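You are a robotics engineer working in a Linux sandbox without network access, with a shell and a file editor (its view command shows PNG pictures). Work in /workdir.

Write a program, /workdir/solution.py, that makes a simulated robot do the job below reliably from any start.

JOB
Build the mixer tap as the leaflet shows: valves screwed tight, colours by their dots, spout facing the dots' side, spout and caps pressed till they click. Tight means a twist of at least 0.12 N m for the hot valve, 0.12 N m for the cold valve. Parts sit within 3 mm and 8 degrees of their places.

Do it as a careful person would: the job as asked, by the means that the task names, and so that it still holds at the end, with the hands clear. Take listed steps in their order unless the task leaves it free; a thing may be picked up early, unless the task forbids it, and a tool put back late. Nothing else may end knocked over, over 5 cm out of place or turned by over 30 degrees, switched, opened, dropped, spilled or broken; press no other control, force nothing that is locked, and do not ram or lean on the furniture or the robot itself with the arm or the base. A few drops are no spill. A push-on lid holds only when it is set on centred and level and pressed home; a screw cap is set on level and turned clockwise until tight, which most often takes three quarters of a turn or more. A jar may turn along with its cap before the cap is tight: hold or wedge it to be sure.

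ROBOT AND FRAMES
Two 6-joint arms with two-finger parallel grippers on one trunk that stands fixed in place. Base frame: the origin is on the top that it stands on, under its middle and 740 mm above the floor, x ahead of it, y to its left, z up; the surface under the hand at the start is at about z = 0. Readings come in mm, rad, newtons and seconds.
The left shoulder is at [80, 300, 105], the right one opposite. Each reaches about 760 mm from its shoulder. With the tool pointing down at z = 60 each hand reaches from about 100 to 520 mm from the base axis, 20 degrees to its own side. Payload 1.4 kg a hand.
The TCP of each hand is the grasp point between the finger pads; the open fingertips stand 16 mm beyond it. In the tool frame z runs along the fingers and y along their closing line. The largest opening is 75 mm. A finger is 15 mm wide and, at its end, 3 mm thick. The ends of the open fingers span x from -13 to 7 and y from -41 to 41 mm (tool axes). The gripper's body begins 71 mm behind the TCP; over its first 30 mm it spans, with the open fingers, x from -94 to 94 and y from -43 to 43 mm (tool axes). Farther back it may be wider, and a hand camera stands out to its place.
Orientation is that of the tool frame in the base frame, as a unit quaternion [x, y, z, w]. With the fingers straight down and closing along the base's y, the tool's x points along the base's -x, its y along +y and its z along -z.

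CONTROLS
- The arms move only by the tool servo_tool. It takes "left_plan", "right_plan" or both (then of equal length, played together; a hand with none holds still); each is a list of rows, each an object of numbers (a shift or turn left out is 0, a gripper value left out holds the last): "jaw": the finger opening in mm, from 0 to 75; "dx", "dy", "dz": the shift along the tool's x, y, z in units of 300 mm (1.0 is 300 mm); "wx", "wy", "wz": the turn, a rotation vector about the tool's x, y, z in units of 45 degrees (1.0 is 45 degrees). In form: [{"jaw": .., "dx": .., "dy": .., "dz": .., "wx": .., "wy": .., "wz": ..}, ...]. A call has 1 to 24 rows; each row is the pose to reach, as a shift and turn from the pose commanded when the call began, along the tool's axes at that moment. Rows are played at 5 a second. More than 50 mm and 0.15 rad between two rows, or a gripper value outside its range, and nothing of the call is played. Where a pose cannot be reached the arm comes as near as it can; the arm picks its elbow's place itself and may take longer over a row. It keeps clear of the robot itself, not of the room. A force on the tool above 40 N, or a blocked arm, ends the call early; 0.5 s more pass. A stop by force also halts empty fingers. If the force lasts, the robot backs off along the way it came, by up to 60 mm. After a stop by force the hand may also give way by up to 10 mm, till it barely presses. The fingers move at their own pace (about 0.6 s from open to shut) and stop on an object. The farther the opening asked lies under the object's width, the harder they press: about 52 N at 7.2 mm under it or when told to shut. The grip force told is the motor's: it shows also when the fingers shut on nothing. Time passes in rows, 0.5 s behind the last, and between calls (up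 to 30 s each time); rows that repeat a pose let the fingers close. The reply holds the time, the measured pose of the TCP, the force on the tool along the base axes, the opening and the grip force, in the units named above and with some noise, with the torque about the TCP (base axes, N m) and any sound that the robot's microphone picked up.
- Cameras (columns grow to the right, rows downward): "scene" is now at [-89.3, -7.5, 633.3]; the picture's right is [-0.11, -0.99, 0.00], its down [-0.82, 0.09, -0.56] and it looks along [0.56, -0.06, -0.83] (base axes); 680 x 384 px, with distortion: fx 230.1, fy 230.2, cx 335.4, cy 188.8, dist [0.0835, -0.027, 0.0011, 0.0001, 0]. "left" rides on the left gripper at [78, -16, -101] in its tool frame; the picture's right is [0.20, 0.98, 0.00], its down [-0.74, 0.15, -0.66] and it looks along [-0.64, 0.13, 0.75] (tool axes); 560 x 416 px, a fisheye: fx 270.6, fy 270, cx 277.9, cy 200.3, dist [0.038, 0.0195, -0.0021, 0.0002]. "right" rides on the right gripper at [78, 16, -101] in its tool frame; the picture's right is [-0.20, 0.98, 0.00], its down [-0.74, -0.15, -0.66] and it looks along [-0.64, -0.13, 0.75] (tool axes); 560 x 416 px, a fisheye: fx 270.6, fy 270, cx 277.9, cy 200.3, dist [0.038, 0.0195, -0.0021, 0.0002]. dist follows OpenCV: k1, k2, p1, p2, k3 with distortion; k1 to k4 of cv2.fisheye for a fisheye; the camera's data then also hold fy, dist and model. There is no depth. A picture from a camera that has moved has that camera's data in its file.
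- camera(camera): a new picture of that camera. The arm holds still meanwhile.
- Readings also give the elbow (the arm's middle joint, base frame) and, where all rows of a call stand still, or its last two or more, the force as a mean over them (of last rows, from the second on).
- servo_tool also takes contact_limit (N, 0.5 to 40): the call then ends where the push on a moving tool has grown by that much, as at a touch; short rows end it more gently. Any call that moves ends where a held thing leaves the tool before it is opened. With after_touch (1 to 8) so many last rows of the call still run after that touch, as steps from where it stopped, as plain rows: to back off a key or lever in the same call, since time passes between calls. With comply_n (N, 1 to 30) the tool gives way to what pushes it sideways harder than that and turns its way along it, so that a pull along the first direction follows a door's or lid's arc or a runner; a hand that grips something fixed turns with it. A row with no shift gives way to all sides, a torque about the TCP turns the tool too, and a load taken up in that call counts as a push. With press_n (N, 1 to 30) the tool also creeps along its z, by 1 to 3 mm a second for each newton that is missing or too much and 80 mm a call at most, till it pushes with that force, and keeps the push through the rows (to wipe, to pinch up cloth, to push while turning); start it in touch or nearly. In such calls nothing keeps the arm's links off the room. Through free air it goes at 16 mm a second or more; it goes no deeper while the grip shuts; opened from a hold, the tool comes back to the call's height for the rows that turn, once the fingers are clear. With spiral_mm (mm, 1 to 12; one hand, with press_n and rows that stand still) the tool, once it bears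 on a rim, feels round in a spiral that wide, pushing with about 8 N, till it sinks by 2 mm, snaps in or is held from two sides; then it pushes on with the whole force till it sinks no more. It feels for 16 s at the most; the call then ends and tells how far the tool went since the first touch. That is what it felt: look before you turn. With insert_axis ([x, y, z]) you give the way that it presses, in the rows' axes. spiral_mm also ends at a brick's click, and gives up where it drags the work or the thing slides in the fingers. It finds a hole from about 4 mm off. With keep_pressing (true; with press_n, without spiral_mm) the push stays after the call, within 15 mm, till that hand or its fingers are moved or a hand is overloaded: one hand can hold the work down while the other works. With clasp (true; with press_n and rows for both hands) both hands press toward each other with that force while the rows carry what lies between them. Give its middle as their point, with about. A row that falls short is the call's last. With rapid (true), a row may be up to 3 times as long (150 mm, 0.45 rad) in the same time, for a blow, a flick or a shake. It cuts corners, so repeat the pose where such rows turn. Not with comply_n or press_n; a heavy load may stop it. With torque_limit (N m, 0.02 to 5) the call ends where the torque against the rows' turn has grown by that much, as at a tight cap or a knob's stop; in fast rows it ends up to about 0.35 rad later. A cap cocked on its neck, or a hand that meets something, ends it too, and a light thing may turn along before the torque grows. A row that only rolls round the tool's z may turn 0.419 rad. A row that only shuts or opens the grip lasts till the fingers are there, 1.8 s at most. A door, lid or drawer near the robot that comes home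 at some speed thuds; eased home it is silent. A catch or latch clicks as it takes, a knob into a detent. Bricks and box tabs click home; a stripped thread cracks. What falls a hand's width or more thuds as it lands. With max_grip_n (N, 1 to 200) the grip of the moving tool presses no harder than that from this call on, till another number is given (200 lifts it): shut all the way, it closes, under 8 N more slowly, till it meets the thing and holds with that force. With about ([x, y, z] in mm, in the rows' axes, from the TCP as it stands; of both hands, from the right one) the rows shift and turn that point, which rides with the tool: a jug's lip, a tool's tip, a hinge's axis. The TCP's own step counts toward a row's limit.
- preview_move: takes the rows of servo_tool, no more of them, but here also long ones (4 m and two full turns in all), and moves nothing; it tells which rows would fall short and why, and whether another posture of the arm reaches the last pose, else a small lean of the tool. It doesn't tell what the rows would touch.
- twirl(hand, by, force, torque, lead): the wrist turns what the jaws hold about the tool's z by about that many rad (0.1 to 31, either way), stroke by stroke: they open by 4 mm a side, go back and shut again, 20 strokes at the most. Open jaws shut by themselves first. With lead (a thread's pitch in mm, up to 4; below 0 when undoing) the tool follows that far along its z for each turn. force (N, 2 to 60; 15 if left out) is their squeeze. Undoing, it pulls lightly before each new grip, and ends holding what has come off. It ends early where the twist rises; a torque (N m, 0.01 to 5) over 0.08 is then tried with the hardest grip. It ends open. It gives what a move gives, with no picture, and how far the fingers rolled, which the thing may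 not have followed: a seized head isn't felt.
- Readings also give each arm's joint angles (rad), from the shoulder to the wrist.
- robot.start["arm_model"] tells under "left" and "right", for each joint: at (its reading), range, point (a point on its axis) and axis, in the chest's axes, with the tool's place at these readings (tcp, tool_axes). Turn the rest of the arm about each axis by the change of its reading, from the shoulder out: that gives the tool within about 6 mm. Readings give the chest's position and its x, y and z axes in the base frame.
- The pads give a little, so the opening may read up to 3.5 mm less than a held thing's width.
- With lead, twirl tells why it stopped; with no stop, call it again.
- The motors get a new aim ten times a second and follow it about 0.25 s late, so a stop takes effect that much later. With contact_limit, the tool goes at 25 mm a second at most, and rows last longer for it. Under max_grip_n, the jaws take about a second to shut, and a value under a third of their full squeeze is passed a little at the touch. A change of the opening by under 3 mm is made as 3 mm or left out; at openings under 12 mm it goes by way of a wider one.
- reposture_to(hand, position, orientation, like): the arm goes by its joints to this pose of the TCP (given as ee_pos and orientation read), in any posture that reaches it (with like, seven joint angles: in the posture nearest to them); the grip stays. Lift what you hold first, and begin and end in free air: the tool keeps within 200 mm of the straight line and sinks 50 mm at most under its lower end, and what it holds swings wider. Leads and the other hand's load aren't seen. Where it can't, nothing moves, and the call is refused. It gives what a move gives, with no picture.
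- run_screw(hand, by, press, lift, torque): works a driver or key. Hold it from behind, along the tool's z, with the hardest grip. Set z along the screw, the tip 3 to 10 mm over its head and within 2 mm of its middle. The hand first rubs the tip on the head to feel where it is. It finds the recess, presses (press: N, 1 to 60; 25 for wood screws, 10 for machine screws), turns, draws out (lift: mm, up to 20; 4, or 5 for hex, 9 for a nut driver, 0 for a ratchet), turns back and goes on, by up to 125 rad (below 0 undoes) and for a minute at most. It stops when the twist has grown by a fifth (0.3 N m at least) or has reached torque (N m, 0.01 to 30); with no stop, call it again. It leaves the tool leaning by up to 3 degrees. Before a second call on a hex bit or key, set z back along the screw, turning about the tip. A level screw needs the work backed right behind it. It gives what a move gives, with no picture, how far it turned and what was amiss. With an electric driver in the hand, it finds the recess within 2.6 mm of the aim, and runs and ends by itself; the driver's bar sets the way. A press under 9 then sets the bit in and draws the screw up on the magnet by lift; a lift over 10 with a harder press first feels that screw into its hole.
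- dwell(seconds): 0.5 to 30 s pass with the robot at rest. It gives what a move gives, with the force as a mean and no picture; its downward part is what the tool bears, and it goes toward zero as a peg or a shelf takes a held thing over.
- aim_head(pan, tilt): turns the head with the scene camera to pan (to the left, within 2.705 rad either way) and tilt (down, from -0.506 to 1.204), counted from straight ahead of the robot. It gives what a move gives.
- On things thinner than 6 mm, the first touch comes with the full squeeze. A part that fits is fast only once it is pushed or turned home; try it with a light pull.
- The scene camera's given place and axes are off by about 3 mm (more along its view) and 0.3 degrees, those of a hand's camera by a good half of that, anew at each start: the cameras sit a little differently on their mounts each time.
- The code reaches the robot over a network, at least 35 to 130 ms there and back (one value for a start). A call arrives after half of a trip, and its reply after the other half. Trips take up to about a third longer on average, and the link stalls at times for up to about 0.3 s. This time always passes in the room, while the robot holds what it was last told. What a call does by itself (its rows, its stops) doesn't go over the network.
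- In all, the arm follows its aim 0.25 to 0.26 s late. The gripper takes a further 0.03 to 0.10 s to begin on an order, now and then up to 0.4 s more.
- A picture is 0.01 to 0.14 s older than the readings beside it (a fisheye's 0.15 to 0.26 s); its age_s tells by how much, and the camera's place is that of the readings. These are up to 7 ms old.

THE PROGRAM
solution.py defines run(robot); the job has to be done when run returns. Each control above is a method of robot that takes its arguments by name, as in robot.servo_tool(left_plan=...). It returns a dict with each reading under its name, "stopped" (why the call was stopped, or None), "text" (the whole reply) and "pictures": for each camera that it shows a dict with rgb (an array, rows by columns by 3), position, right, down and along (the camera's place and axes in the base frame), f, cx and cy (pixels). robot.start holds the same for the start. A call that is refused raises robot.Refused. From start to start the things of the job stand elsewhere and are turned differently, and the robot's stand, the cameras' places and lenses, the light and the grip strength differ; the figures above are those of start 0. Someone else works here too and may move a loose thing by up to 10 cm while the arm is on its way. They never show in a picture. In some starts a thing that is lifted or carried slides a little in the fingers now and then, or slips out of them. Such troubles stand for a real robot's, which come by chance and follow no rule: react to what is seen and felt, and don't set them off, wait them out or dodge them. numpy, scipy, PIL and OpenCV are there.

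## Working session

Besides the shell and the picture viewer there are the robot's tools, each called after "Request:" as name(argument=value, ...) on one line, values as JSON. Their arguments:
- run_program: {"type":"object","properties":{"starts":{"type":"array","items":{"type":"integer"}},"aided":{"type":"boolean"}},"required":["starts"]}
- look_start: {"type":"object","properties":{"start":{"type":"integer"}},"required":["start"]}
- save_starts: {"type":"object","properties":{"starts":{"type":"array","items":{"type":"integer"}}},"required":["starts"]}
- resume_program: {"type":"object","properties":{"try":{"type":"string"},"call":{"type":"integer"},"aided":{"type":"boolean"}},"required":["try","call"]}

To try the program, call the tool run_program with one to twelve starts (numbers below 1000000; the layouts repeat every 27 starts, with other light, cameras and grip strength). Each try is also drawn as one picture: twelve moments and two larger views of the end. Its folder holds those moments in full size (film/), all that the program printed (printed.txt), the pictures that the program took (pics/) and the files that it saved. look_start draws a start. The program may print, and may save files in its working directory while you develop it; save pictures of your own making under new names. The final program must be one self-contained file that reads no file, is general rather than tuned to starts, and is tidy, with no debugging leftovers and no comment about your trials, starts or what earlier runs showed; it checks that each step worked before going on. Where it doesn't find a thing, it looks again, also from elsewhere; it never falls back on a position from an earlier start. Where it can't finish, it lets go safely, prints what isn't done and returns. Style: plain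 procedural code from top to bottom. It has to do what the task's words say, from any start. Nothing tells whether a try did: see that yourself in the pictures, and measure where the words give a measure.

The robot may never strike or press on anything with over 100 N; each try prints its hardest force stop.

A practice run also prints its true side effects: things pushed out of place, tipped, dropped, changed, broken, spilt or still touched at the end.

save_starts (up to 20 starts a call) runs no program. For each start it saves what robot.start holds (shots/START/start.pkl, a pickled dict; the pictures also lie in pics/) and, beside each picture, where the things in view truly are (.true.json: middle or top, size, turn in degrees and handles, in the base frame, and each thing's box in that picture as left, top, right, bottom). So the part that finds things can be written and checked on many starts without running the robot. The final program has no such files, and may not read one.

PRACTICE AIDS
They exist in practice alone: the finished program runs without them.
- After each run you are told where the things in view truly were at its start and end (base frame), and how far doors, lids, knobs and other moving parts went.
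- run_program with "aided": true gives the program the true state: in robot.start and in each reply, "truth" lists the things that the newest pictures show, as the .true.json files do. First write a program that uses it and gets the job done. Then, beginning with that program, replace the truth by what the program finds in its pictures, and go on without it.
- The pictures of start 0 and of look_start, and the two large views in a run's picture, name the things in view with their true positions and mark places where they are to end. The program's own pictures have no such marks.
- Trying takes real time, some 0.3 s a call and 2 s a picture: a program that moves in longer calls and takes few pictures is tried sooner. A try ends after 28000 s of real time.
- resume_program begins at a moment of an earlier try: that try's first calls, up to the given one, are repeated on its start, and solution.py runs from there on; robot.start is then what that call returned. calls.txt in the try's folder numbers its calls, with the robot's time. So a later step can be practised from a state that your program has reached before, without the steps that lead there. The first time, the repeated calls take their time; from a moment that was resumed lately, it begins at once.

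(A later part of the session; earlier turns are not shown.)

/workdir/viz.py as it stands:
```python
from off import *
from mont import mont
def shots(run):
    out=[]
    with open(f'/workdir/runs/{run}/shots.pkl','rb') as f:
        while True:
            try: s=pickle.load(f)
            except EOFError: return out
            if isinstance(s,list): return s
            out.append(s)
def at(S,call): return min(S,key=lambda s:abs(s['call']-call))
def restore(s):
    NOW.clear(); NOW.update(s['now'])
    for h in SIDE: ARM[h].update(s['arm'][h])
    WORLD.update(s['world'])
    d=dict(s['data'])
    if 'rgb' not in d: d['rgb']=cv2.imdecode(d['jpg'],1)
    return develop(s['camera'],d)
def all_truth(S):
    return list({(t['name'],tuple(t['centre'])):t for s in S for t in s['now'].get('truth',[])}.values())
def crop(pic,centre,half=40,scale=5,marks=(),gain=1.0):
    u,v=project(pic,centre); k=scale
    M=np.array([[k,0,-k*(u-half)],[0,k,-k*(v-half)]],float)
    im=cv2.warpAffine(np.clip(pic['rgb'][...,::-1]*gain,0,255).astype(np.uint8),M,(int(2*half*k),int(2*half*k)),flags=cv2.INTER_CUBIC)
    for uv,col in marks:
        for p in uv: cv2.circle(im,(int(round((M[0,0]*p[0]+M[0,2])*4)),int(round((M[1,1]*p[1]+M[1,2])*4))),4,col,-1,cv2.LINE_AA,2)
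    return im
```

View /workdir/v/a.png

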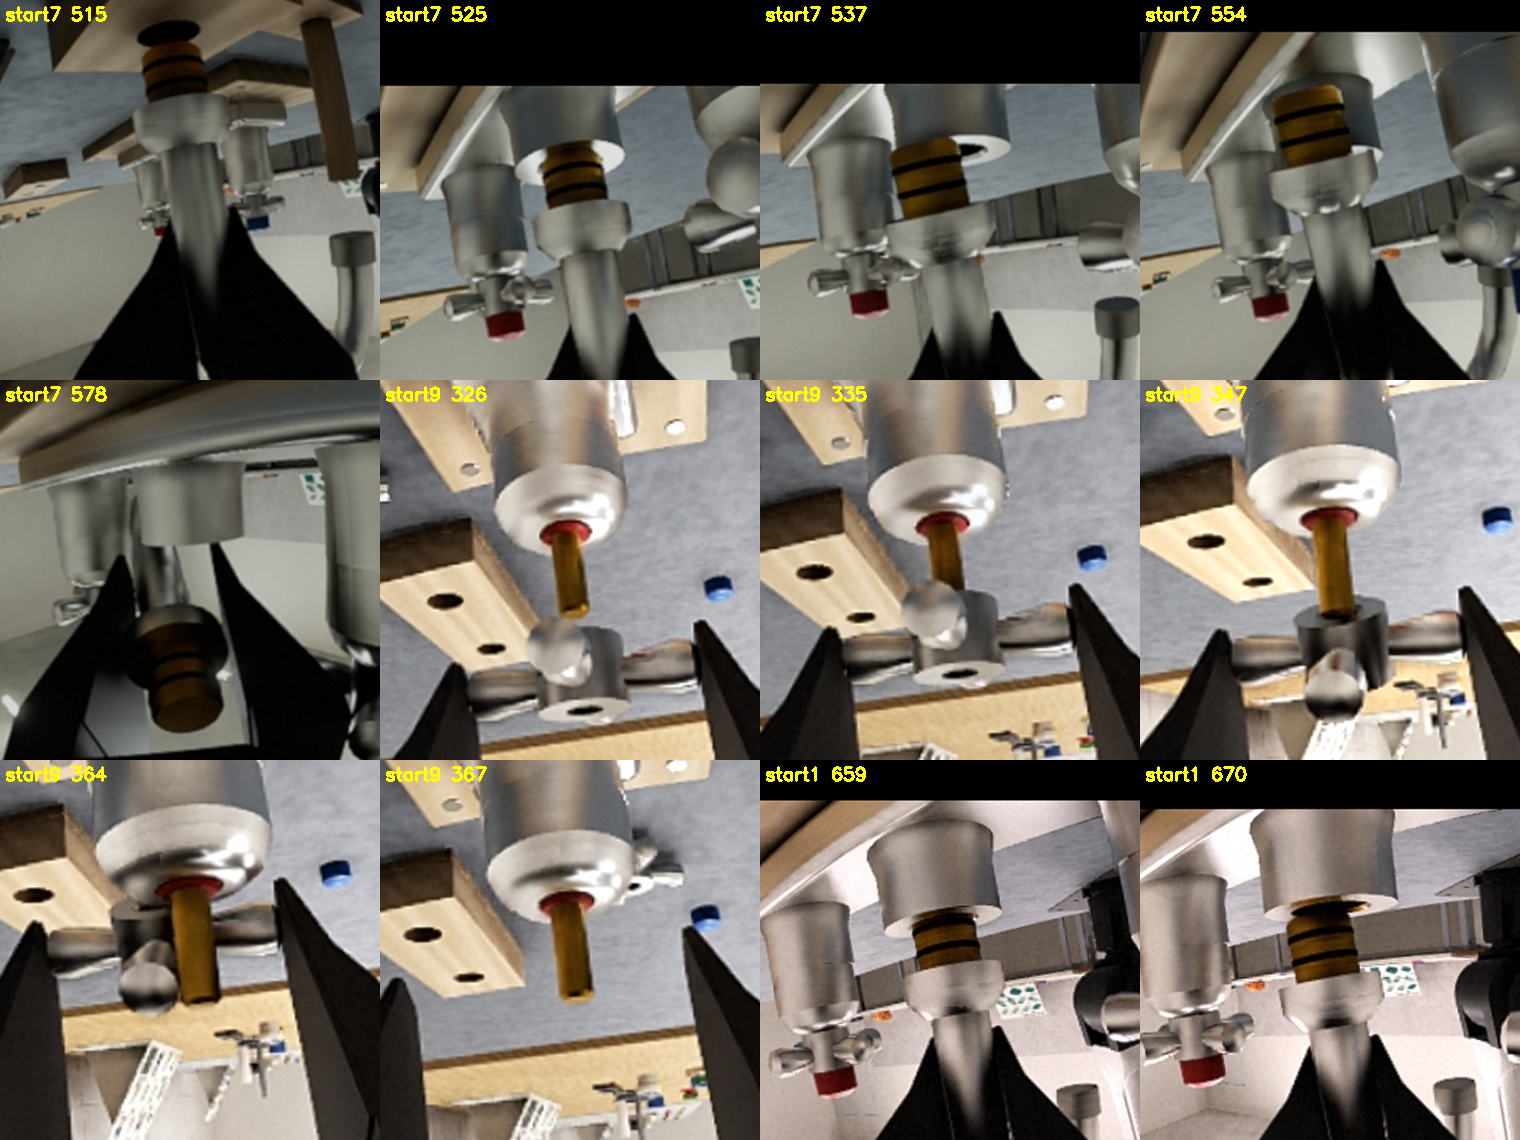

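```bash
cd /workdir; cat src/b_space.py src/c_plan.py
```

```text
# ------------------------------------------------------------------ shapes

# A part's frame has its origin under its foot and z along its axis. The spout's outlet lies toward -y.
# The board's frame has x from the red dot to the blue one, and the dots toward -y.
SOCKET_X = {"hot": -75.0, "cold": 75.0, None: 0.0}
SOCKET_TOP = 61.0
STEPS = [(kind, side) for kind in ("valve", "cover", "handle", "cap") for side in ("hot", "cold")] + [("spout", None)]
SEAT_Z = {"valve": 42.0, "cover": 62.0, "handle": 88.5, "cap": 106.5, "spout": 43.0}
STEM_TOP = 112.0
BLOCK_HOLES = (-40.0, 40.0)
HOLE_FLOOR = 7.0
SPOUT_ARC = np.array([[0, 45 * np.cos(a) - 45, 104.7 + 45 * np.sin(a)] for a in np.linspace(0, np.pi, 19)])
SPOUT_LINE = np.vstack([[0, 0, 35], SPOUT_ARC[::3], [0, -90, 76]])


def solid(centre, half, R=np.eye(3), radius=0.0):
    """A box, grown by a radius across its z: also an upright cylinder."""
    return np.asarray(centre, float), np.asarray(half, float), R, float(radius)


def rod(a, b, radius):
    a, b = np.asarray(a, float), np.asarray(b, float)
    return solid((a + b) / 2, [0, 0, length(b - a) / 2], turn_onto(UP, b - a), radius)


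def column(low, high, radius, x=0.0, y=0.0):
    return solid([x, y, (low + high) / 2], [0, 0, (high - low) / 2], radius=radius)


def moved(solids, pose):
    return [(pose[0] + pose[1] @ c, half, pose[1] @ R, radius) for c, half, R, radius in solids]


def solid_distance(shape, P):
    centre, half, R, radius = shape
    q = np.abs((P - centre) @ R) - half
    x, y, z = q[..., 0], q[..., 1], q[..., 2]
    across = np.hypot(np.maximum(x, 0), np.maximum(y, 0)) + np.minimum(np.maximum(x, y), 0) - radius
    return np.hypot(np.maximum(across, 0), np.maximum(z, 0)) + np.minimum(np.maximum(across, z), 0)


SOLIDS = {
    "valve": [column(0, 19, 9), column(19, 34, 12), column(34, 46, 6.5), column(46, 70, 3.2)],
    "cover": [column(0, 18, 18.5), column(18, 26, 14)],
    "handle": [column(0, 17, 11), rod([-29, 0, 8.5], [29, 0, 8.5], 6), rod([0, -29, 8.5], [0, 29, 8.5], 6)],
    "cap": [column(0, 12.5, 9.5)],
    "spout": [column(0, 18, 10), column(18, 35, 16)] + [rod(a, b, 10) for a, b in zip(SPOUT_LINE, SPOUT_LINE[1:])],
    "board": [solid([0, 0, 7.5], [134.5, 54.4, 7.5]), solid([0, 0, 25.5], [100, 26, 10.5])]
             + [column(30, SOCKET_TOP, 19, x) for x in SOCKET_X.values()],
    "block": [solid([0, 0, 13], [75, 30, 13])],
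    "stand": [solid([0, 0, 13], [35, 30, 13]), solid([0, -68, 3], [19.5, 39, 3]), column(0, 82, 8, 0, -90)],
    "leaflet": [solid([0, -24, 130], [210, 10, 150], rot(0, -0.468)), solid([0, 25, 50], [210, 72, 50]),
                solid([0, 35, 160], [210, 42, 70])],
    "wall": [solid([0, 300, 400], [2000, 300, 600])],
}
# Balls (x, y, z, radius) that fill a part while it is carried.
BALLS = {
    "valve": np.array([[0, 0, z, r] for z, r in ((6, 9), (14, 9), (26, 12), (40, 7), (52, 5), (65, 5))], float),
    "cover": np.array([[x, y, 11, 11] for x, y in ((8, 0), (-8, 0), (0, 8), (0, -8))] + [[0, 0, 14, 13]], float),
    "handle": np.array([[x, y, 8.5, 8] for x, y in ((0, 0), (22, 0), (-22, 0), (0, 22), (0, -22))], float),
    "cap": np.array([[x, y, 6, 6] for x, y in ((4, 0), (-4, 0), (0, 4), (0, -4))], float),
    "spout": np.array([[0, 0, 9, 10], [0, 0, 26, 16], [0, 0, 55, 11], [0, 0, 80, 11], [0, -90, 85, 12]]
                      + [[*p, 12] for p in SPOUT_LINE[1:-1]], float),
}
POST = [column(0, 35, 50), column(0, 110, 38), rod([-3, 0, 100], [-180, 0, 640], 22)]
FINGER = np.array([(x, r, z, r) for z, r, back, count in (
    (14.5, 1.5, -11, 4), (9, 2, -18, 5), (2, 2.5, -25, 5), (-6, 3.5, -33, 5), (-15, 5, -42, 4), (-26, 7, -54, 4),
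    (-38, 10, -74, 4), (-52, 14, -99, 4)) for x in np.linspace(5 - r, back + r, count)])
ARM_RADII = np.array([39.0] * 5 + [37.0] * 5 + [45.0, 37.0, 37.0, 37.0])


def tool_balls(hand, jaw):
    """Balls that fill the fingers, the gripper's body and the camera, in the tool frame."""
    finger, s = FINGER + [0, jaw / 2, 0, 0], SIDE[hand]
    body = [(x, y, -72, 12) for x in (-90, -65, -37, -9) for y in (-39, -13, 13, 39)]
    body += [(-44, 0, z, 31) for z in (-100, -125, -150, -175)] + [(-86, 0, -95, 18), (85, -17 * s, -105, 18)]
    body += [(85 - d, -17 * s * (1 - d / 130), -105 - 0.15 * d, 7) for d in (22, 36, 50, 64, 78, 92)]
    return np.vstack([finger, finger * [1, -1, 1, 1], body])


def arm_balls(hand, q):
    fix = ARM[hand]["fix"]
    pose, (shoulder, elbow, wrist, knuckle, link) = forward(hand, q + fix[:6])
    knee = wrist - 245 * (link @ rot(1, -q[..., 3]))[..., 2]
    points = [shoulder + t * (elbow - shoulder) for t in (0.2, 0.4, 0.6, 0.8, 1)]
    points += [knee + t * (wrist - knee) for t in (0, 0.2, 0.4, 0.6, 0.8, 1)]
    points += [wrist + 35 * link[..., 2], knuckle - 55 * link[..., 0], knuckle - 78 * link[..., 0]]
    share = np.linspace(0, 1, len(points))[:, None]
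    return shifted(pose, fix[6:9]), np.stack(points, -2) + share * fix[6:9]


def arm_mount(hand):
    return [column(0, 150, 68, *arm_foot(hand)[:2]), solid(arm_foot(hand), [48, 118, 62])]


def arm_solids(hand, q):
    (p, R), A = arm_balls(hand, q)
    tool = [solid([-46, 0, -90], [54, 62, 106]), rod([0, 0, -115], [104, -17 * SIDE[hand], -105], 22)]
    return ([rod(A[0], A[4], 40), rod(A[5], A[10], 42), rod(A[10], A[13], 45)] + moved(tool, (p, R))
            + [solid(a, [0, 0, 40], radius=40) for a in A[[4, 5, 10, 13]]])


def table_solids(*without):
    """The fixtures and every part that is not in a hand, less the parts and fixtures' poses named."""
    things = [(name.split()[0], pose, pose) for name, pose in WORLD["fixtures"].items()]
    things += [(part["kind"], part["pose"], part) for part in WORLD["parts"] if part["pose"]]
    return [s for kind, pose, thing in things if not any(thing is w for w in without) for s in moved(SOLIDS[kind], pose)]


def obstacles(hand, *without, other=None):
    other = joints(OTHER[hand]) if other is None else other
    return table_solids(*without) + POST + arm_mount(OTHER[hand]) + arm_solids(OTHER[hand], other)


def load_balls(kind, in_hand):
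    balls = BALLS[kind].copy()
    balls[:, :3] = in_hand[0] + balls[:, :3] @ in_hand[1].T
    return balls


def clearance(hand, q, jaw, solids, load=None, slack=0.01, on_table=False):
    """The tool's height over the table, and the arm's least gap to all else. slack widens the tool far from the TCP."""
    (p, R), arm = arm_balls(hand, np.atleast_2d(q))
    balls = tool_balls(hand, jaw)
    fingers, count = 2 * len(FINGER), len(balls)
    if load is not None:
        balls = np.vstack([balls, load])
    tool = p[:, None] + balls[:, :3] @ R.transpose(0, 2, 1)
    tool_radii = balls[:, 3] + slack * length(balls[:, :3])
    P, radii = np.concatenate([tool, arm], 1), np.r_[tool_radii, ARM_RADII]
    gap = P[..., 2] - radii
    if on_table:
        gap[:, :fingers] += 4
    height = gap[:, :len(balls)].min(1)
    gap[:, :len(balls)] = 999
    low, high = P.min(1) - 70, P.max(1) + 70
    for shape in solids:
        extent = np.abs(shape[2]) @ (shape[1] + shape[3] * FLAT)
        near = np.nonzero(((low < shape[0] + extent) & (high > shape[0] - extent)).all(1))[0]
        if len(near):
            gap[near] = np.minimum(gap[near], solid_distance(shape, P[near]) - radii)
    gaps = [gap.min(1), (solid_distance(POST[2], arm[:, 10:]) - ARM_RADII[10:] - 25).min(1)]
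    gaps += [(solid_distance(shape, tool) - tool_radii).min(1) for shape in arm_mount(hand)]
    rest = np.r_[fingers + 16:len(balls), 0, fingers - 1, fingers:count - 11:3]
    gaps += [(length(tool[:, rest, None] - arm[:, None, :8]) - tool_radii[rest, None] - ARM_RADII[:8]).min((1, 2))]
    return np.c_[height, np.min(gaps, 0)]


# ------------------------------------------------------------------ paths through free air

LEVERS = np.array([600, 550, 450, 260, 200, 130.0])
RANDOM = np.random.default_rng(1)


def joint_line(a, b):
    count = int(np.ceil(np.abs((b - a) * LEVERS).sum() / 20)) + 1
    return a + np.linspace(0, 1, count + 1)[:, None] * (b - a)


def plan_path(hand, start, goal, jaw, solids, load, margin, slack):
    """Corners of a joint path that keeps the margin, or near its ends what gap the ends have. Two random trees."""
    ends = np.array([start, goal])
    end_gaps = clearance(hand, ends, jaw, solids, load, slack)

    def free(Q):
        near_ends = (end_gaps - 1.5 + length((Q[:, None] - ends) * LEVERS)[..., None] * [0.3, 0.12]).min(1)
        return (clearance(hand, Q, jaw, solids, load, slack) >= np.minimum([margin + WORLD["clutter"], margin], near_ends)).all(1)

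    def joined(a, b):
        Q = joint_line(a, b)
        return free(Q[2::5]).all() and free(Q).all() if len(Q) > 12 else free(Q).all()

    def grow(tree, toward, limit):
        i = np.argmin(length((np.array(tree[0]) - toward) * LEVERS))
        Q = joint_line(tree[0][i], toward)
        good = free(Q[:limit])
        count = len(good) if good.all() else np.argmin(good) - 1
        if count < 2:
            return False, None
        tree[0].append(Q[count - 1])
        tree[1].append(i)
        return count == len(Q), Q[count - 1]

    if joined(start, goal):
        return [start, goal]
    low, high = np.maximum(JOINT_LOW + 0.1, ends.min(0) - 0.9), np.minimum(JOINT_HIGH - 0.1, ends.max(0) + 0.9)
    low[2] = max(low[2], FORE_BEND + 0.2)
    trees = [([start], [-1]), ([goal], [-1])]
    for step in range(700):
        tree, other = trees[step % 2], trees[1 - step % 2]
        nearby = tree[0][RANDOM.integers(len(tree[0]))] + RANDOM.normal(0, 0.2, 6)
        new = grow(tree, RANDOM.uniform(low, high) if step % 3 else np.clip(nearby, low, high), 25)[1]
        if new is not None and grow(other, new, None)[0]:
            break
    else:
        return None
    halves = []
    for nodes, parents in trees:
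        i, half = len(nodes) - 1, []
        while i >= 0:
            half.append(nodes[i])
            i = parents[i]
        halves.append(half)
    path = halves[0][::-1] + halves[1][1:]
    for _ in range(30):
        if len(path) > 2:
            i, j = np.sort(RANDOM.choice(len(path) - 1, 2, replace=False))
            a, b = (path[k] + RANDOM.random() * (path[k + 1] - path[k]) for k in (i, j))
            if joined(a, b):
                path = path[:i + 1] + [a, b] + path[j + 1:]
    corners, i = [start], 0
    while i < len(path) - 1:
        i = next((j for j in range(len(path) - 1, i + 1, -1) if joined(path[i], path[j])), i + 1)
        corners.append(path[i])
    return corners


# ------------------------------------------------------------------ choosing grasps

PAD = np.array([-3.0, 0.0, 7.0])
BACK_OFF = 45.0
YAWS = np.radians(np.arange(-180, 180, 15.0))
# How far a part is lifted when picked, and where its foot hovers before it goes in.
LIFT = {"valve": 32.0, "cover": 20.0, "handle": 20.0, "cap": 20.0, "spout": 30.0}
ENTRY_Z = {"valve": SOCKET_TOP, "cover": STEM_TOP, "handle": STEM_TOP, "cap": STEM_TOP, "spout": SOCKET_TOP}
HOVER = 7.0
PAST = {"valve": 55.0, "cover": 65.0, "handle": 92.0, "cap": 109.8, "spout": 56.0}
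LYING = np.radians(8)
# A part is dragged with the fingertips set on its top, this far along its axis.
CROWN = {"valve": 28.0, "cover": 26.0, "handle": 17.0, "cap": 12.5}
SYMMETRY = {"valve": YAWS, "cover": YAWS, "cap": YAWS, "handle": YAWS[::6], "spout": np.zeros(1)}


def working_hands():
    return [hand for hand in SIDE if ARM[hand]["calibrated"]]


def rate(hand, poses, jaw, solids, load=None, on_table=False):
    """A score for each tool pose from the room in its joints and around it; far below zero where it won't do."""
    q, room = joints_for(hand, poses)
    score = np.full(room.shape, -99.0)
    reached = room > 0.012
    for barred in ARM[hand]["barred"]:
        reached &= length((q - barred) * LEVERS) > 45
    if reached.any():
        gap = clearance(hand, q[reached], jaw, solids, load, on_table=on_table).min(1)
        merit = 1.5 * np.sqrt(np.minimum(room[reached], 0.25) / 0.25) + 1.5 * np.sqrt(np.clip(gap / 10, 0, 1))
        score[reached] = np.where(gap > 1.0, merit - 3, -99)
    return score


def backed(poses, distance):
    return poses[0] - distance * poses[1][..., 2], poses[1]


def some(poses, index):
    return poses[0][index], poses[1][index]


def around(points, axes, floor, pad=PAD):
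    """Tool poses that have these points between the pads, as deep as the fingertips allow above the floor."""
    p = points - (axes @ pad[..., None])[..., 0]
    lowest = p[..., 2] + np.minimum(-11 * axes[..., 2, 0], 5 * axes[..., 2, 0]) + 16 * axes[..., 2, 2]
    back = np.maximum(floor - lowest, 0) / np.maximum(-axes[..., 2, 2], 0.3)
    return p - back[..., None] * axes[..., 2], axes


def family(yaws, z, lean, width, jaw, merit, skew=0, roll=0, pad=PAD):
    """Grasps that differ in their turn about the part's axis. They bring the point at height z on it to pad."""
    return np.array([(yaw, *np.radians([lean, skew, roll]), z, width, jaw, merit, *pad) for yaw in yaws])


def rough_valve_grasps():
    """Grasps that serve only to shift a lying valve: skewed ones turn it as the fingers shut, others pinch it lengthwise."""
    across = [family(YAWS, z, sign * lean, width, jaw + abs(skew) / 3, -abs(lean - 100) / 100 - abs(skew) / 30 - cost, skew)
              for z, width, jaw, cost in ((27.5, 24, 42, 0), (27.5, 24, 32, 0.5), (9, 18, 32, 0.6), (56, 8, 24, 1))
              for lean in (55, 75, 98, 120, 135, 143) for sign in (-1, 1) for skew in (-45, -25, 0, 25, 45)]
    lengthwise = [family(np.radians(np.arange(0, 360, 3)), z, 90 + lean, z, z + 16, -cost, 0, sign * (90 + roll),
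                         (x + out * np.cos(way), sign * z / 2, deep + out * np.sin(way)))
                  for z, out, cost in ((46, 5.5, 0.7), (34, 7.5, 1.0)) for sign in (-1, 1)
                  for x, deep, way, lean, roll in ((5, 11, 0, 0, 12), (4.5, 15.5, 0.8, 8, 8), (4.5, 15.5, 0.8, 16, 0),
                                                   (4.5, 15.5, 0.8, 0, 16), (4.5, 15.5, 0.8, 16, 16), (0, 16, 1.57, 12, 0))]
    return across + lengthwise


def grasp_families(kind):
    leans = (-25, -15, 0, 10, 20, 30, 38, 44, 47, 50, 53)
    if kind == "valve":
        return [family(YAWS, 27.5, lean, 24, jaw, -min(abs(lean), 60) / 100 - cost) for jaw, cost in ((42, 0), (33, 0.5))
                for lean in (*range(-75, -50, 3), *range(-45, 61, 15), *range(66, 80, 3))]
    if kind == "handle":
        return [family(YAWS[first::6], 8.5, lean, width, jaw, -abs(lean - 20) / 50 - cost)
                for first, width, jaw, cost in ((0, 57, 75, 0), (3, 30, 48, 1.2)) for lean in leans]
    if kind == "spout":
        return [family([yaw], z, lean, 18, 44, -z / 80 - abs(abs(lean) - 60) / 60)
                for z in (48, 65, 85) for yaw in YAWS for lean in (-90, -75, -60, -45, 30, 45, 60, 75, 90)]
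    z, width = (6, 37) if kind == "cover" else (4, 19)
    return [family(YAWS, z + high, lean, width, width + spare, -abs(lean - 20) / 50 - high / 8 - (spare < 18) / 2)
            for lean in leans for spare in (18, 10) for high in (0, 8 if kind == "cover" else 3)]


def picks(hand, part, pose, solids, rough=False):
    """The best way to take the part at this pose, for each family of grasps that has one."""
    kind, upright = part["kind"], tilt_of(pose[1]) < 0.5
    families = rough_valve_grasps() if rough and not upright else grasp_families(kind)
    member, table = np.repeat(np.arange(len(families)), [len(rows) for rows in families]), np.vstack(families)
    yaw, lean, skew, roll, z, width, jaw, merit = table[:, :8].T
    points, gripped = pose[0] + z[:, None] * pose[1][:, 2], rot(2, skew) @ pose[1]
    axes = gripped @ tool_axes(yaw, lean) @ rot(2, roll)
    tools = around(points, axes, pose[0][2] + (22 if kind == "valve" else 2.5) if upright else 2.0, table[:, 8:])
    askew = np.abs(axes[:, 2, 1]) * (roll == 0)
    score = np.where((axes[:, 2, 2] < 0.02) & (askew < (0.55 if rough else 0.3)), merit - 2 * askew, -99)
    score[joints_for(hand, shifted(tools, LIFT[kind] * UP))[1] < 0.012] = -99
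    solids = solids + moved(SOLIDS[kind], pose)
    for size in set(jaw):
        for distance, share in ((0, 0.6), (BACK_OFF, 0.2), (18, 0.2), (9, 0), (30, 0)):
            k = np.nonzero((score > -50) & (jaw == size))[0]
            rating = rate(hand, backed(some(tools, k), distance), size, solids, on_table=True)
            score[k] += np.where(rating < -50, -99, rating * share)
    found = []
    for i in set(member[score > -50]):
        k = np.argmax(np.where(member == i, score, -999))
        in_hand = chain(inverse(some(tools, k)), (points[k] - z[k] * gripped[k, :, 2], gripped[k]))
        found.append(dict(hand=hand, tool=some(tools, k), in_hand=in_hand, width=width[k], jaw=jaw[k], score=score[k], ease=score[k]))
    return sorted(found, key=lambda pick: -pick["score"])


def rate_places(hand, kind, in_hand, width, poses, rise, solids, on_table=False):
    """Scores for setting a held part down at these poses from the height rise, and for letting go there."""
    tools = chain(poses, inverse(in_hand))
    score = rate(hand, shifted(tools, rise * UP), width, solids, load_balls(kind, in_hand))
    for way, share in ((tools, 0.7), (backed(tools, 25), 0.1)):
        k = score > -50
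        rating = rate(hand, some(way, k), width + 12, solids, on_table=on_table)
        score[k] += np.where(rating < -50, -99, rating * share)
    return score


def seat_poses(kind, side):
    """All poses of a part at its place on the board. A valve first rests on top of its thread."""
    turns = SYMMETRY[kind]
    return chain(WORLD["board"], (np.tile([SOCKET_X[side], 0, SEAT_Z[kind] + 5 * (kind == "valve")], (len(turns), 1)), rot(2, turns)))


def best_seat(hand, kind, side, in_hand, width, solids):
    seats = seat_poses(kind, side)
    score = rate_places(hand, kind, in_hand, width, seats, ENTRY_Z[kind] + HOVER + 3 - seats[0][0, 2], solids)
    return score.max(), some(seats, score.argmax())


def direct_plan(part, pose, side):
    """The best pick, with either hand, from which the part can go straight to its seat."""
    best = None
    for hand in working_hands():
        solids = obstacles(hand, part, other=PARK)
        for pick in picks(hand, part, pose, solids):
            if best and pick["score"] < best["score"]:
                break
            score, seat = best_seat(hand, part["kind"], side, pick["in_hand"], pick["width"], solids)
            if score > -50 and (not best or score + pick["score"] > best["score"]):
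                best = dict(pick, score=score + pick["score"], seat=seat)
    return best


def spot_poses(kind, pose):
    """A part, now at rest at this pose, set on every bare spot of the table at every turn."""
    foot, axes = pose
    gaps = np.min([solid_distance(shape, WORLD["spots"] + 10 * UP) for shape in table_solids() + POST], 0)
    spots, height = WORLD["spots"][gaps > 50], np.zeros(3)
    if kind == "valve":
        level = tool_axes(np.arctan2(*axes[1::-1, 2]), 0)[:, 0] * -np.cos(LYING) - UP * np.sin(LYING)
        axes, height = turn_onto(axes[:, 2], level) @ axes, 11.7 * UP
    turned = np.tile(rot(2, YAWS) @ axes, (len(spots), 1, 1))
    return np.repeat(spots, len(YAWS), 0) + height - turned[:, :, 2] * 30 * (kind == "valve"), turned


def detour_plan(part, side):
    """A pick and a bare spot of the table from which the part can then go straight to its seat."""
    kind, foot = part["kind"], part["pose"][0]
    poses = spot_poses(kind, part["pose"])
    turned = poses[1]
    handy = {}
    for hand in SIDE:
        heading = -turned[:, :, 2] if kind == "valve" else poses[0] - arm_foot(hand)
        lean = np.radians(45 if kind == "valve" else 20)
        room = joints_for(hand, (poses[0] + 15 * UP, tool_axes(np.arctan2(heading[:, 1], heading[:, 0]), lean)))[1]
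        handy[hand] = np.clip(room, 0, 0.25) * 4
    options = []
    for hand in working_hands():
        solids = obstacles(hand, part, other=PARK)
        for pick in picks(hand, part, part["pose"], solids, rough=True)[:6:2]:
            k = np.nonzero(np.maximum(*handy.values()) > 0.3)[0]
            score = pick["score"] + rate_places(hand, kind, pick["in_hand"], pick["width"], some(poses, k), 30, solids, True)
            score -= length(poses[0][k] - foot) / 600
            options += [(value, i, pick) for value, i in zip(score, k) if value > -50]
    best = None
    for hand in SIDE:
        options.sort(key=lambda option: -option[0] - handy[hand][option[1]] - RANDOM.random())
        for value, i, pick in options[:30]:
            onward = direct_plan(part, some(poses, i), side)
            if onward and (not best or value + onward["score"] > best["score"]):
                best = dict(pick, score=value + onward["score"], spot=some(poses, i))
    return best


def tips_on(points, axes):
    """Tool poses that set the lowest part of the shut fingertips on these points."""
    corners = patch([-10, 4], [-1.5, 1.5], 16) @ axes.transpose(0, 2, 1)
    weights = np.exp(-corners[..., 2:] / 1.5)
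    return points - (corners * weights).sum(1) / weights.sum(1), axes


def drag_shifts(part):
    """Shifts along which a part can slide over the table, and how much handier each would leave it."""
    balls, shifts = load_balls(part["kind"], part["pose"]), np.vstack([circle(r, 0, 24) for r in (20, 45, 80, 120)])
    P = balls[:, :3] + np.linspace(0, 1, 13)[:, None, None, None] * shifts[:, None]
    solids = table_solids(part) + POST + arm_mount("left") + arm_mount("right")
    gap = (np.min([solid_distance(shape, P) for shape in solids], 0) - balls[:, 3]).min(2)
    out = np.min([length(P.mean(2) - arm_foot(hand)) for hand in working_hands()], 0)
    handy = np.minimum(gap, 45) / 20 - np.maximum(out - 430, 0) / 60
    free = (gap >= np.minimum(gap[0] - 0.5, 8)).all(0) & on_table(P[-1].mean(1), 70)
    return shifts[free], (handy[-1] - handy[0])[free]


def drag_plan(part, count=4000):
    """A way to set the fingertips on top of a part and draw it to where it is easier to take. They straddle a valve."""
    kind, (foot, axes), best = part["kind"], part["pose"], None
    jaw, top = 13 * (kind == "valve"), foot + CROWN[kind] * axes[:, 2] + 10 * UP * (kind == "valve")
    tips = patch([-10, 4], [-jaw / 2 - 1.5, jaw / 2 + 1.5], 16)
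    shifts, gains = drag_shifts(part)
    for hand in working_hands() if len(shifts) else ():
        solids, way = obstacles(hand, part, other=PARK), top - arm_foot(hand)
        lean = RANDOM.uniform(0, 1.2, count)
        R = tool_axes(np.arctan2(way[1], way[0]) + RANDOM.normal(0, 0.5, count), lean) @ rot(2, RANDOM.uniform(-2.3, 2.3, count))
        corners = tips @ R.transpose(0, 2, 1)
        weights = np.exp(-corners[..., 2:] / 1.5)
        tools = top - (corners * weights).sum(1) / weights.sum(1), R
        askew = length(np.cross(R[..., 1], np.cross(UP, axes[:, 2]))) * (kind == "valve")
        score = rate(hand, shifted(tools, -2 * UP), jaw, solids) - lean - 2 * askew
        for rise, share in ((5, 0), (26, 0.3)):
            k = np.nonzero(score > -50)[0]
            rating = rate(hand, shifted(some(tools, k), rise * UP), jaw, solids + moved(SOLIDS[kind], part["pose"]))
            score[k] += np.where(rating < -50, -99, rating * share)
        for k in np.argsort(-score - RANDOM.random(count))[:min(25, (score > -50).sum())]:
            ends = [rate(hand, (tools[0][k] + t * shifts, np.tile(R[k], (len(shifts), 1, 1))), jaw, solids) for t in (0.3, 0.6, 1)]
            value = score[k] + 2 * gains + 0.3 * np.min(ends, 0)
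            if value.max() > (best["score"] if best else -20):
                best = dict(hand=hand, tool=some(tools, k), jaw=jaw, score=value.max(), shift=shifts[value.argmax()], gain=gains[value.argmax()])
    return best if best and best["gain"] > 0.3 or count > 50000 else drag_plan(part, 5 * count) or best
```

```bash
cd /workdir; cat dbg.py; cat look.py; cat src/d_move.py
```

```text
import pickle,time,traceback,os
np.set_printoptions(precision=1,suppress=True,linewidth=170)
KINDS={'valve cover':'cover','cross handle':'handle','hot valve':'valve','cold valve':'valve','index cap':'cap','spout':'spout'}
SHOTS=[]; TRUTH={'calls':0,'depth':0,'tag':[]}
def log(*a):
    with open('log.txt','a') as f: print('%4d'%TRUTH['calls'],' '*TRUTH['depth'],*a,file=f)
def state():
    return dict(now={k:v for k,v in NOW.items() if k not in('robot','pictures','heard','arm_model')},call=TRUTH['calls'],
        arm={h:dict(ARM[h],held=ARM[h]['held'] and dict(ARM[h]['held']),barred=list(ARM[h]['barred'])) for h in SIDE},world=dict(WORLD,fixtures=dict(WORLD['fixtures']),parts=[dict(p) for p in WORLD['parts']],board_views=[]))
_photograph=photograph
def photograph(camera):
    p=_photograph(camera); d=dict(NOW['pictures'][camera]); d['jpg']=cv2.imencode('.png',d.pop('rgb'))[1]
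    with open('shots.pkl','ab') as f: pickle.dump(dict(state(),camera=camera,data=d,tag='/'.join(TRUTH['tag'])),f)
    return p
_call=call
def call(name,**k):
    TRUTH['calls']+=1; r=_call(name,**k); t=r['text']
    if r['stopped'] or 'out of reach' in t: log('STOP',r['stopped'],[l[:200] for l in t.split('\n') if 'out of reach' in l] or (t[:200] if r['stopped']=='refused' else ''))
    if 'press_n' in k: log('PRESS',('spiral' if 'spiral_mm' in k else k['press_n']),where([h for h in SIDE if h+'_plan' in k][0]),[l[:200] for l in t.split('\n') if not l.startswith(('left','right','chest','head','t:','truth'))])
    for l in t.split('\n'):
        if any(w in l.lower() for w in('sound','click','thud','crack','heard')): log('SOUND',l[:200])
    return r
def brief(v):
        if 'share' in v and 'merit' in v: return 'fit %.2f/%d'%(v['share'],v['support'])
        if 'shift' in v: return 'plan %s drag s%.1f g%.1f tool %s lean %d y_z %.2f shift %s'%(v['hand'],v['score'],v['gain'],v['tool'][0],np.degrees(np.arccos(-v['tool'][1][2,2])),v['tool'][1][2,1],v['shift'])
        if 'tool' in v: return 'plan %s w%d j%d s%.1f tool %s lean %d%s'%(v['hand'],v['width'],v['jaw'],v['score'],v['tool'][0],np.degrees(np.arccos(-v['tool'][1][2,2])),' spot %s'%v['spot'][0] if 'spot' in v else '')
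        if 'kind' in v: return '%s %s %s'%(v['side'] or '',v['kind'],brief(v['pose']))
        return 'pic' if 'camera' in v else 'dict'
    if isinstance(v,tuple) and len(v)==2 and isinstance(v[1],np.ndarray) and v[1].shape==(3,3): return '%s t%.0f'%(v[0],np.degrees(tilt_of(v[1])))
    if isinstance(v,(list,tuple)): return '['+', '.join(brief(x) for x in v[:6])+']'
    return '%.2f'%v if isinstance(v,float) else str(v)
def traced(name,enter=False,extra=None):
    fn=globals()[name]
    def w(*a,**k):
        s=' '.join(brief(x) for x in a)
        if enter: log(name,s)
        TRUTH['depth']+=1; TRUTH['tag'].append(name)
        try: r=fn(*a,**k)
        finally: TRUTH['depth']-=1; TRUTH['tag'].pop()
        log(name if enter else name+' '+s,'->',brief(r),extra(*a) if extra else ''); return r
    globals()[name]=w
_set_jaw=set_jaw
def set_jaw(hand,jaw,force=200):
    w=_set_jaw(hand,jaw,force)
    if jaw==0 and 'screw_down' not in TRUTH['tag']: log('grip %.1f'%w,where(hand))
    return w
def true_of(kind): return [(t['centre'],t['yaw'],t['tilt']) for t in NOW.get('truth',[]) if KINDS.get(t['name'])==kind]
def held_note(pic):
    h=ARM[pic['camera']]['held']; d=chain(inverse(h['gripped']),h['in_hand']); G=h['gripped'][1]
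    return 'shift %s turn %s'%(h['in_hand'][0]+h['in_hand'][1][:,2]*10-h['gripped'][0]-G[:,2]*10,np.degrees(G@turn_vector(d[1])))
def where(hand,*a):
    return 'at %s F %s w %.1f'%(tool_pose(hand)[0],np.array(NOW[hand+'_ft_force']),opening(hand))
for n in('mount','press_again','drag','pick_up','put_down','put_in_place','screw_down','inspect','feed'): traced(n,True)
for n in('survey_station','survey_parts','plan_for','refit','height_on_board','stroke_plan','look_at'): traced(n)
traced('calibrate',extra=lambda h:(ARM[h]['calibrated'],np.degrees(ARM[h]['fix'][:6])))
traced('measure_held',extra=held_note); traced('lower',extra=where); traced('press_home',True,extra=where)
_board_in=board_in
def board_in(pic):
    f=measure_board(pic,False); b=WORLD['board']; tcp=true_pose(pic['camera'],pic['q'])[0]
    h=ARM[pic['camera']]['held']
    log('board',brief(f),f and chain(f['pose'],inverse(b))[0]+f['pose'][1]@b[1].T@tcp-tcp,'foot %s'%chain(inverse(f['pose'] if f else b),chain(true_pose(pic['camera'],pic['q']),h['in_hand']))[0] if h else ''); return f['pose'] if f else b
_mount=mount
def mount(*a):
    with open('state_%s_%s.pkl'%a,'wb') as f: pickle.dump((ARM,WORLD,TRUTH['calls']),f)
    log('parts',[brief(p) for p in loose_parts()]); return _mount(*a)
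def resume(robot,path,step):
    A,W,c=pickle.load(open('/workdir/runs/%s/state_%s_%s.pkl'%(path,*step),'rb')); NOW.update(robot.start,robot=robot); ARM.update(A); WORLD.update(W); TRUTH['calls']=c
    if 'left_ee_pos' not in NOW: call('dwell',seconds=.5)
    return STEPS[STEPS.index(step):]
def resume_at(robot,path,call_no):
    with open('/workdir/runs/%s/shots.pkl'%path,'rb') as f:
        while True:
            s=pickle.load(f)
            if s['call']>=call_no: break
    assert s['call']==call_no,s['call']
    NOW.update(robot.start,robot=robot); ARM.update(s['arm']); WORLD.update(s['world']); TRUTH['calls']=call_no
    for h in SIDE:
        if ARM[h]['held']: ARM[h]['held']=[p for p in WORLD['parts'] if p['pose'] is None][0]
    if 'left_ee_pos' not in NOW: call('dwell',seconds=.5)
from viz import *
ims=[]
for a in sys.argv[1:]:
    run,calls,*rest=a.split(':'); S=shots(run); tgt=[float(x) for x in rest[0].split(',')] if rest else None
    for c in calls.split(','):
        s=at(S,int(c)); pic=restore(s); h=s['camera']
        P=chain(WORLD['board'],(np.array(tgt),np.eye(3)))[0] if tgt else true_pose(h,pic['q'])[0]+true_pose(h,pic['q'])[1]@PAD
        half=float(rest[1]) if len(rest)>1 else 55
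        im=crop(pic,P,half,190/half); cv2.putText(im,'%s %d'%(run[4:],s['call']),(5,20),0,.6,(0,255,255),2); ims.append(im)
        print(run,s['call'],s['tag'],[(t['name'][:5],t['centre'],t['tilt']) for t in s['now'].get('truth',[]) if length(np.array(t['centre'])-P)<40])
n=min(4,len(ims))
while len(ims)%n: ims.append(ims[0]*0)
cv2.imwrite('v/a.png',np.vstack([np.hstack(ims[k:k+n]) for k in range(0,len(ims),n)]))
# ------------------------------------------------------------------ moving

PARK = np.array([0.0, -0.2, 0.8, 0.0, np.pi / 2, 0.0])


def call(name, **arguments):
    try:
        reply = getattr(NOW["robot"], name)(**arguments)
    except NOW["robot"].Refused as refusal:
        reply = dict(stopped="refused", text=str(refusal))
    NOW.update(reply)
    return reply


def send(hand, readings, jaw=None, fresh=False, **options):
    """Plays poses given as the motors would read them. True if no row was stopped or fell short.

    In free air a fresh start from the measured pose takes out the droop; in touch the command is followed on."""
    arm = ARM[hand]
    if fresh or arm["aim"] is None:
        arm["aim"] = read_pose(hand)
    for first in range(0, len(readings), 24):
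        rows = []
        for pose in readings[first:first + 24]:
            shift, R = chain(inverse(arm["aim"]), pose)
            values = np.r_[shift / 300, turn_vector(R) / (np.pi / 4)]
            rows.append(dict(zip(("dx", "dy", "dz", "wx", "wy", "wz"), values.tolist())))
            if jaw is not None:
                rows[-1]["jaw"] = float(np.clip(jaw, 0, 75))
        reply = call("servo_tool", **{hand + "_plan": rows}, **options)
        NOW["heard"] = NOW.get("heard", "") + reply["text"]
        if reply["stopped"] or "out of reach" in reply["text"]:
            arm["aim"] = None
            return False
        arm["aim"] = pose
    return True


def as_read(hand, pose):
    return forward(hand, joints_for(hand, pose)[0])[0]


def between(a, b, step, hold):
    """Poses on the straight way from a to b, with b repeated."""
    vector = turn_vector(a[1].T @ b[1])
    count = int(max(length(b[0] - a[0]) / step, length(vector) / 0.1)) + 1
    shares = np.r_[np.arange(1, count + 1) / count, np.ones(hold)]
    return [(a[0] + t * (b[0] - a[0]), a[1] @ turn(t * vector)) for t in shares]


def slide(hand, pose, step=12.0, hold=2, jaw=None, fresh=False, **options):
    """Takes the real tool to a pose in a straight line."""
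    start = read_pose(hand) if fresh or ARM[hand]["aim"] is None else ARM[hand]["aim"]
    return send(hand, between(start, as_read(hand, pose), step, hold), jaw, fresh, **options)


def nudge(hand, shift, step=4.0, **options):
    """Shifts the commanded pose, whatever the tool bears on."""
    start = ARM[hand]["aim"] or read_pose(hand)
    return send(hand, between(start, shifted(start, shift), step, 1), **options)


def bear_down(hand, force, shift):
    """Keeps up a downward push while the tool slowly makes this shift."""
    start = ARM[hand]["aim"] or read_pose(hand)
    rows = [shifted(start, share * shift) for share in np.arange(1, 9) / 8]
    return send(hand, rows, press_n=force, insert_axis=(read_pose(hand)[1].T @ -UP).tolist())


def settle(hand, pose, within=0.5):
    """Moves to a near pose in free air, and again while the soft joints leave the tool off it."""
    for _ in range(3):
        if not slide(hand, pose, fresh=True):
            return False
        if length(tool_pose(hand)[0] - pose[0]) < within:
            break
    return True


def follow(hand, corners, jaw=None):
    readings = []
    for a, b in zip(corners, corners[1:]):
        for count in range(1, 400):
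            P, R = forward(hand, a + np.linspace(0, 1, count + 1)[:, None] * (b - a))[0]
            if length(np.diff(P, axis=0)).max() < 32 and length(turn_vector(R[:-1].transpose(0, 2, 1) @ R[1:])).max() < 0.11:
                break
        readings += list(zip(P[1:], R[1:])) + [(P[-1], R[-1])]
    return send(hand, readings + readings[-1:], jaw, fresh=True)


def travel(hand, goal, jaw=None):
    """Takes the arm to these joint readings by a way that is clear of everything. False if it didn't get there."""
    arm = ARM[hand]
    held = arm["held"]
    load = held and load_balls(held["kind"], held["in_hand"])
    margin, slack = (20, 0.02) if arm["calibrated"] else (35, 0.08)
    for share in (1, 1, 0.5):
        start = joints(hand)
        path = plan_path(hand, start, goal, max(jaw or 0, opening(hand)), obstacles(hand), load, margin * share, slack)
        if path and follow(hand, path, jaw):
            return True
        if path and NOW["stopped"] and "out of reach" not in NOW["text"]:
            return False
    arm["barred"].append(goal)
    return False


def reach(hand, pose, jaw=None):
    q, room = joints_for(hand, pose)
    return room > 0 and travel(hand, q, jaw)


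def set_jaw(hand, jaw, force=200):
    call("servo_tool", **{hand + "_plan": [{"jaw": float(np.clip(jaw, 0, 75))}] * 3}, max_grip_n=force)
    return opening(hand)


def park(hand):
    return length((joints(hand) - PARK) * LEVERS) < 40 or travel(hand, PARK)


def raise_arm(hand):
    """Stands the arm upright over its foot. It keeps within the room it takes up at the start, so this needs no map."""
    start = joints(hand)
    lifted = np.r_[start[0], PARK[1:3], start[3:]]
    follow(hand, [start, lifted, np.r_[start[0], PARK[1:]], PARK])
```

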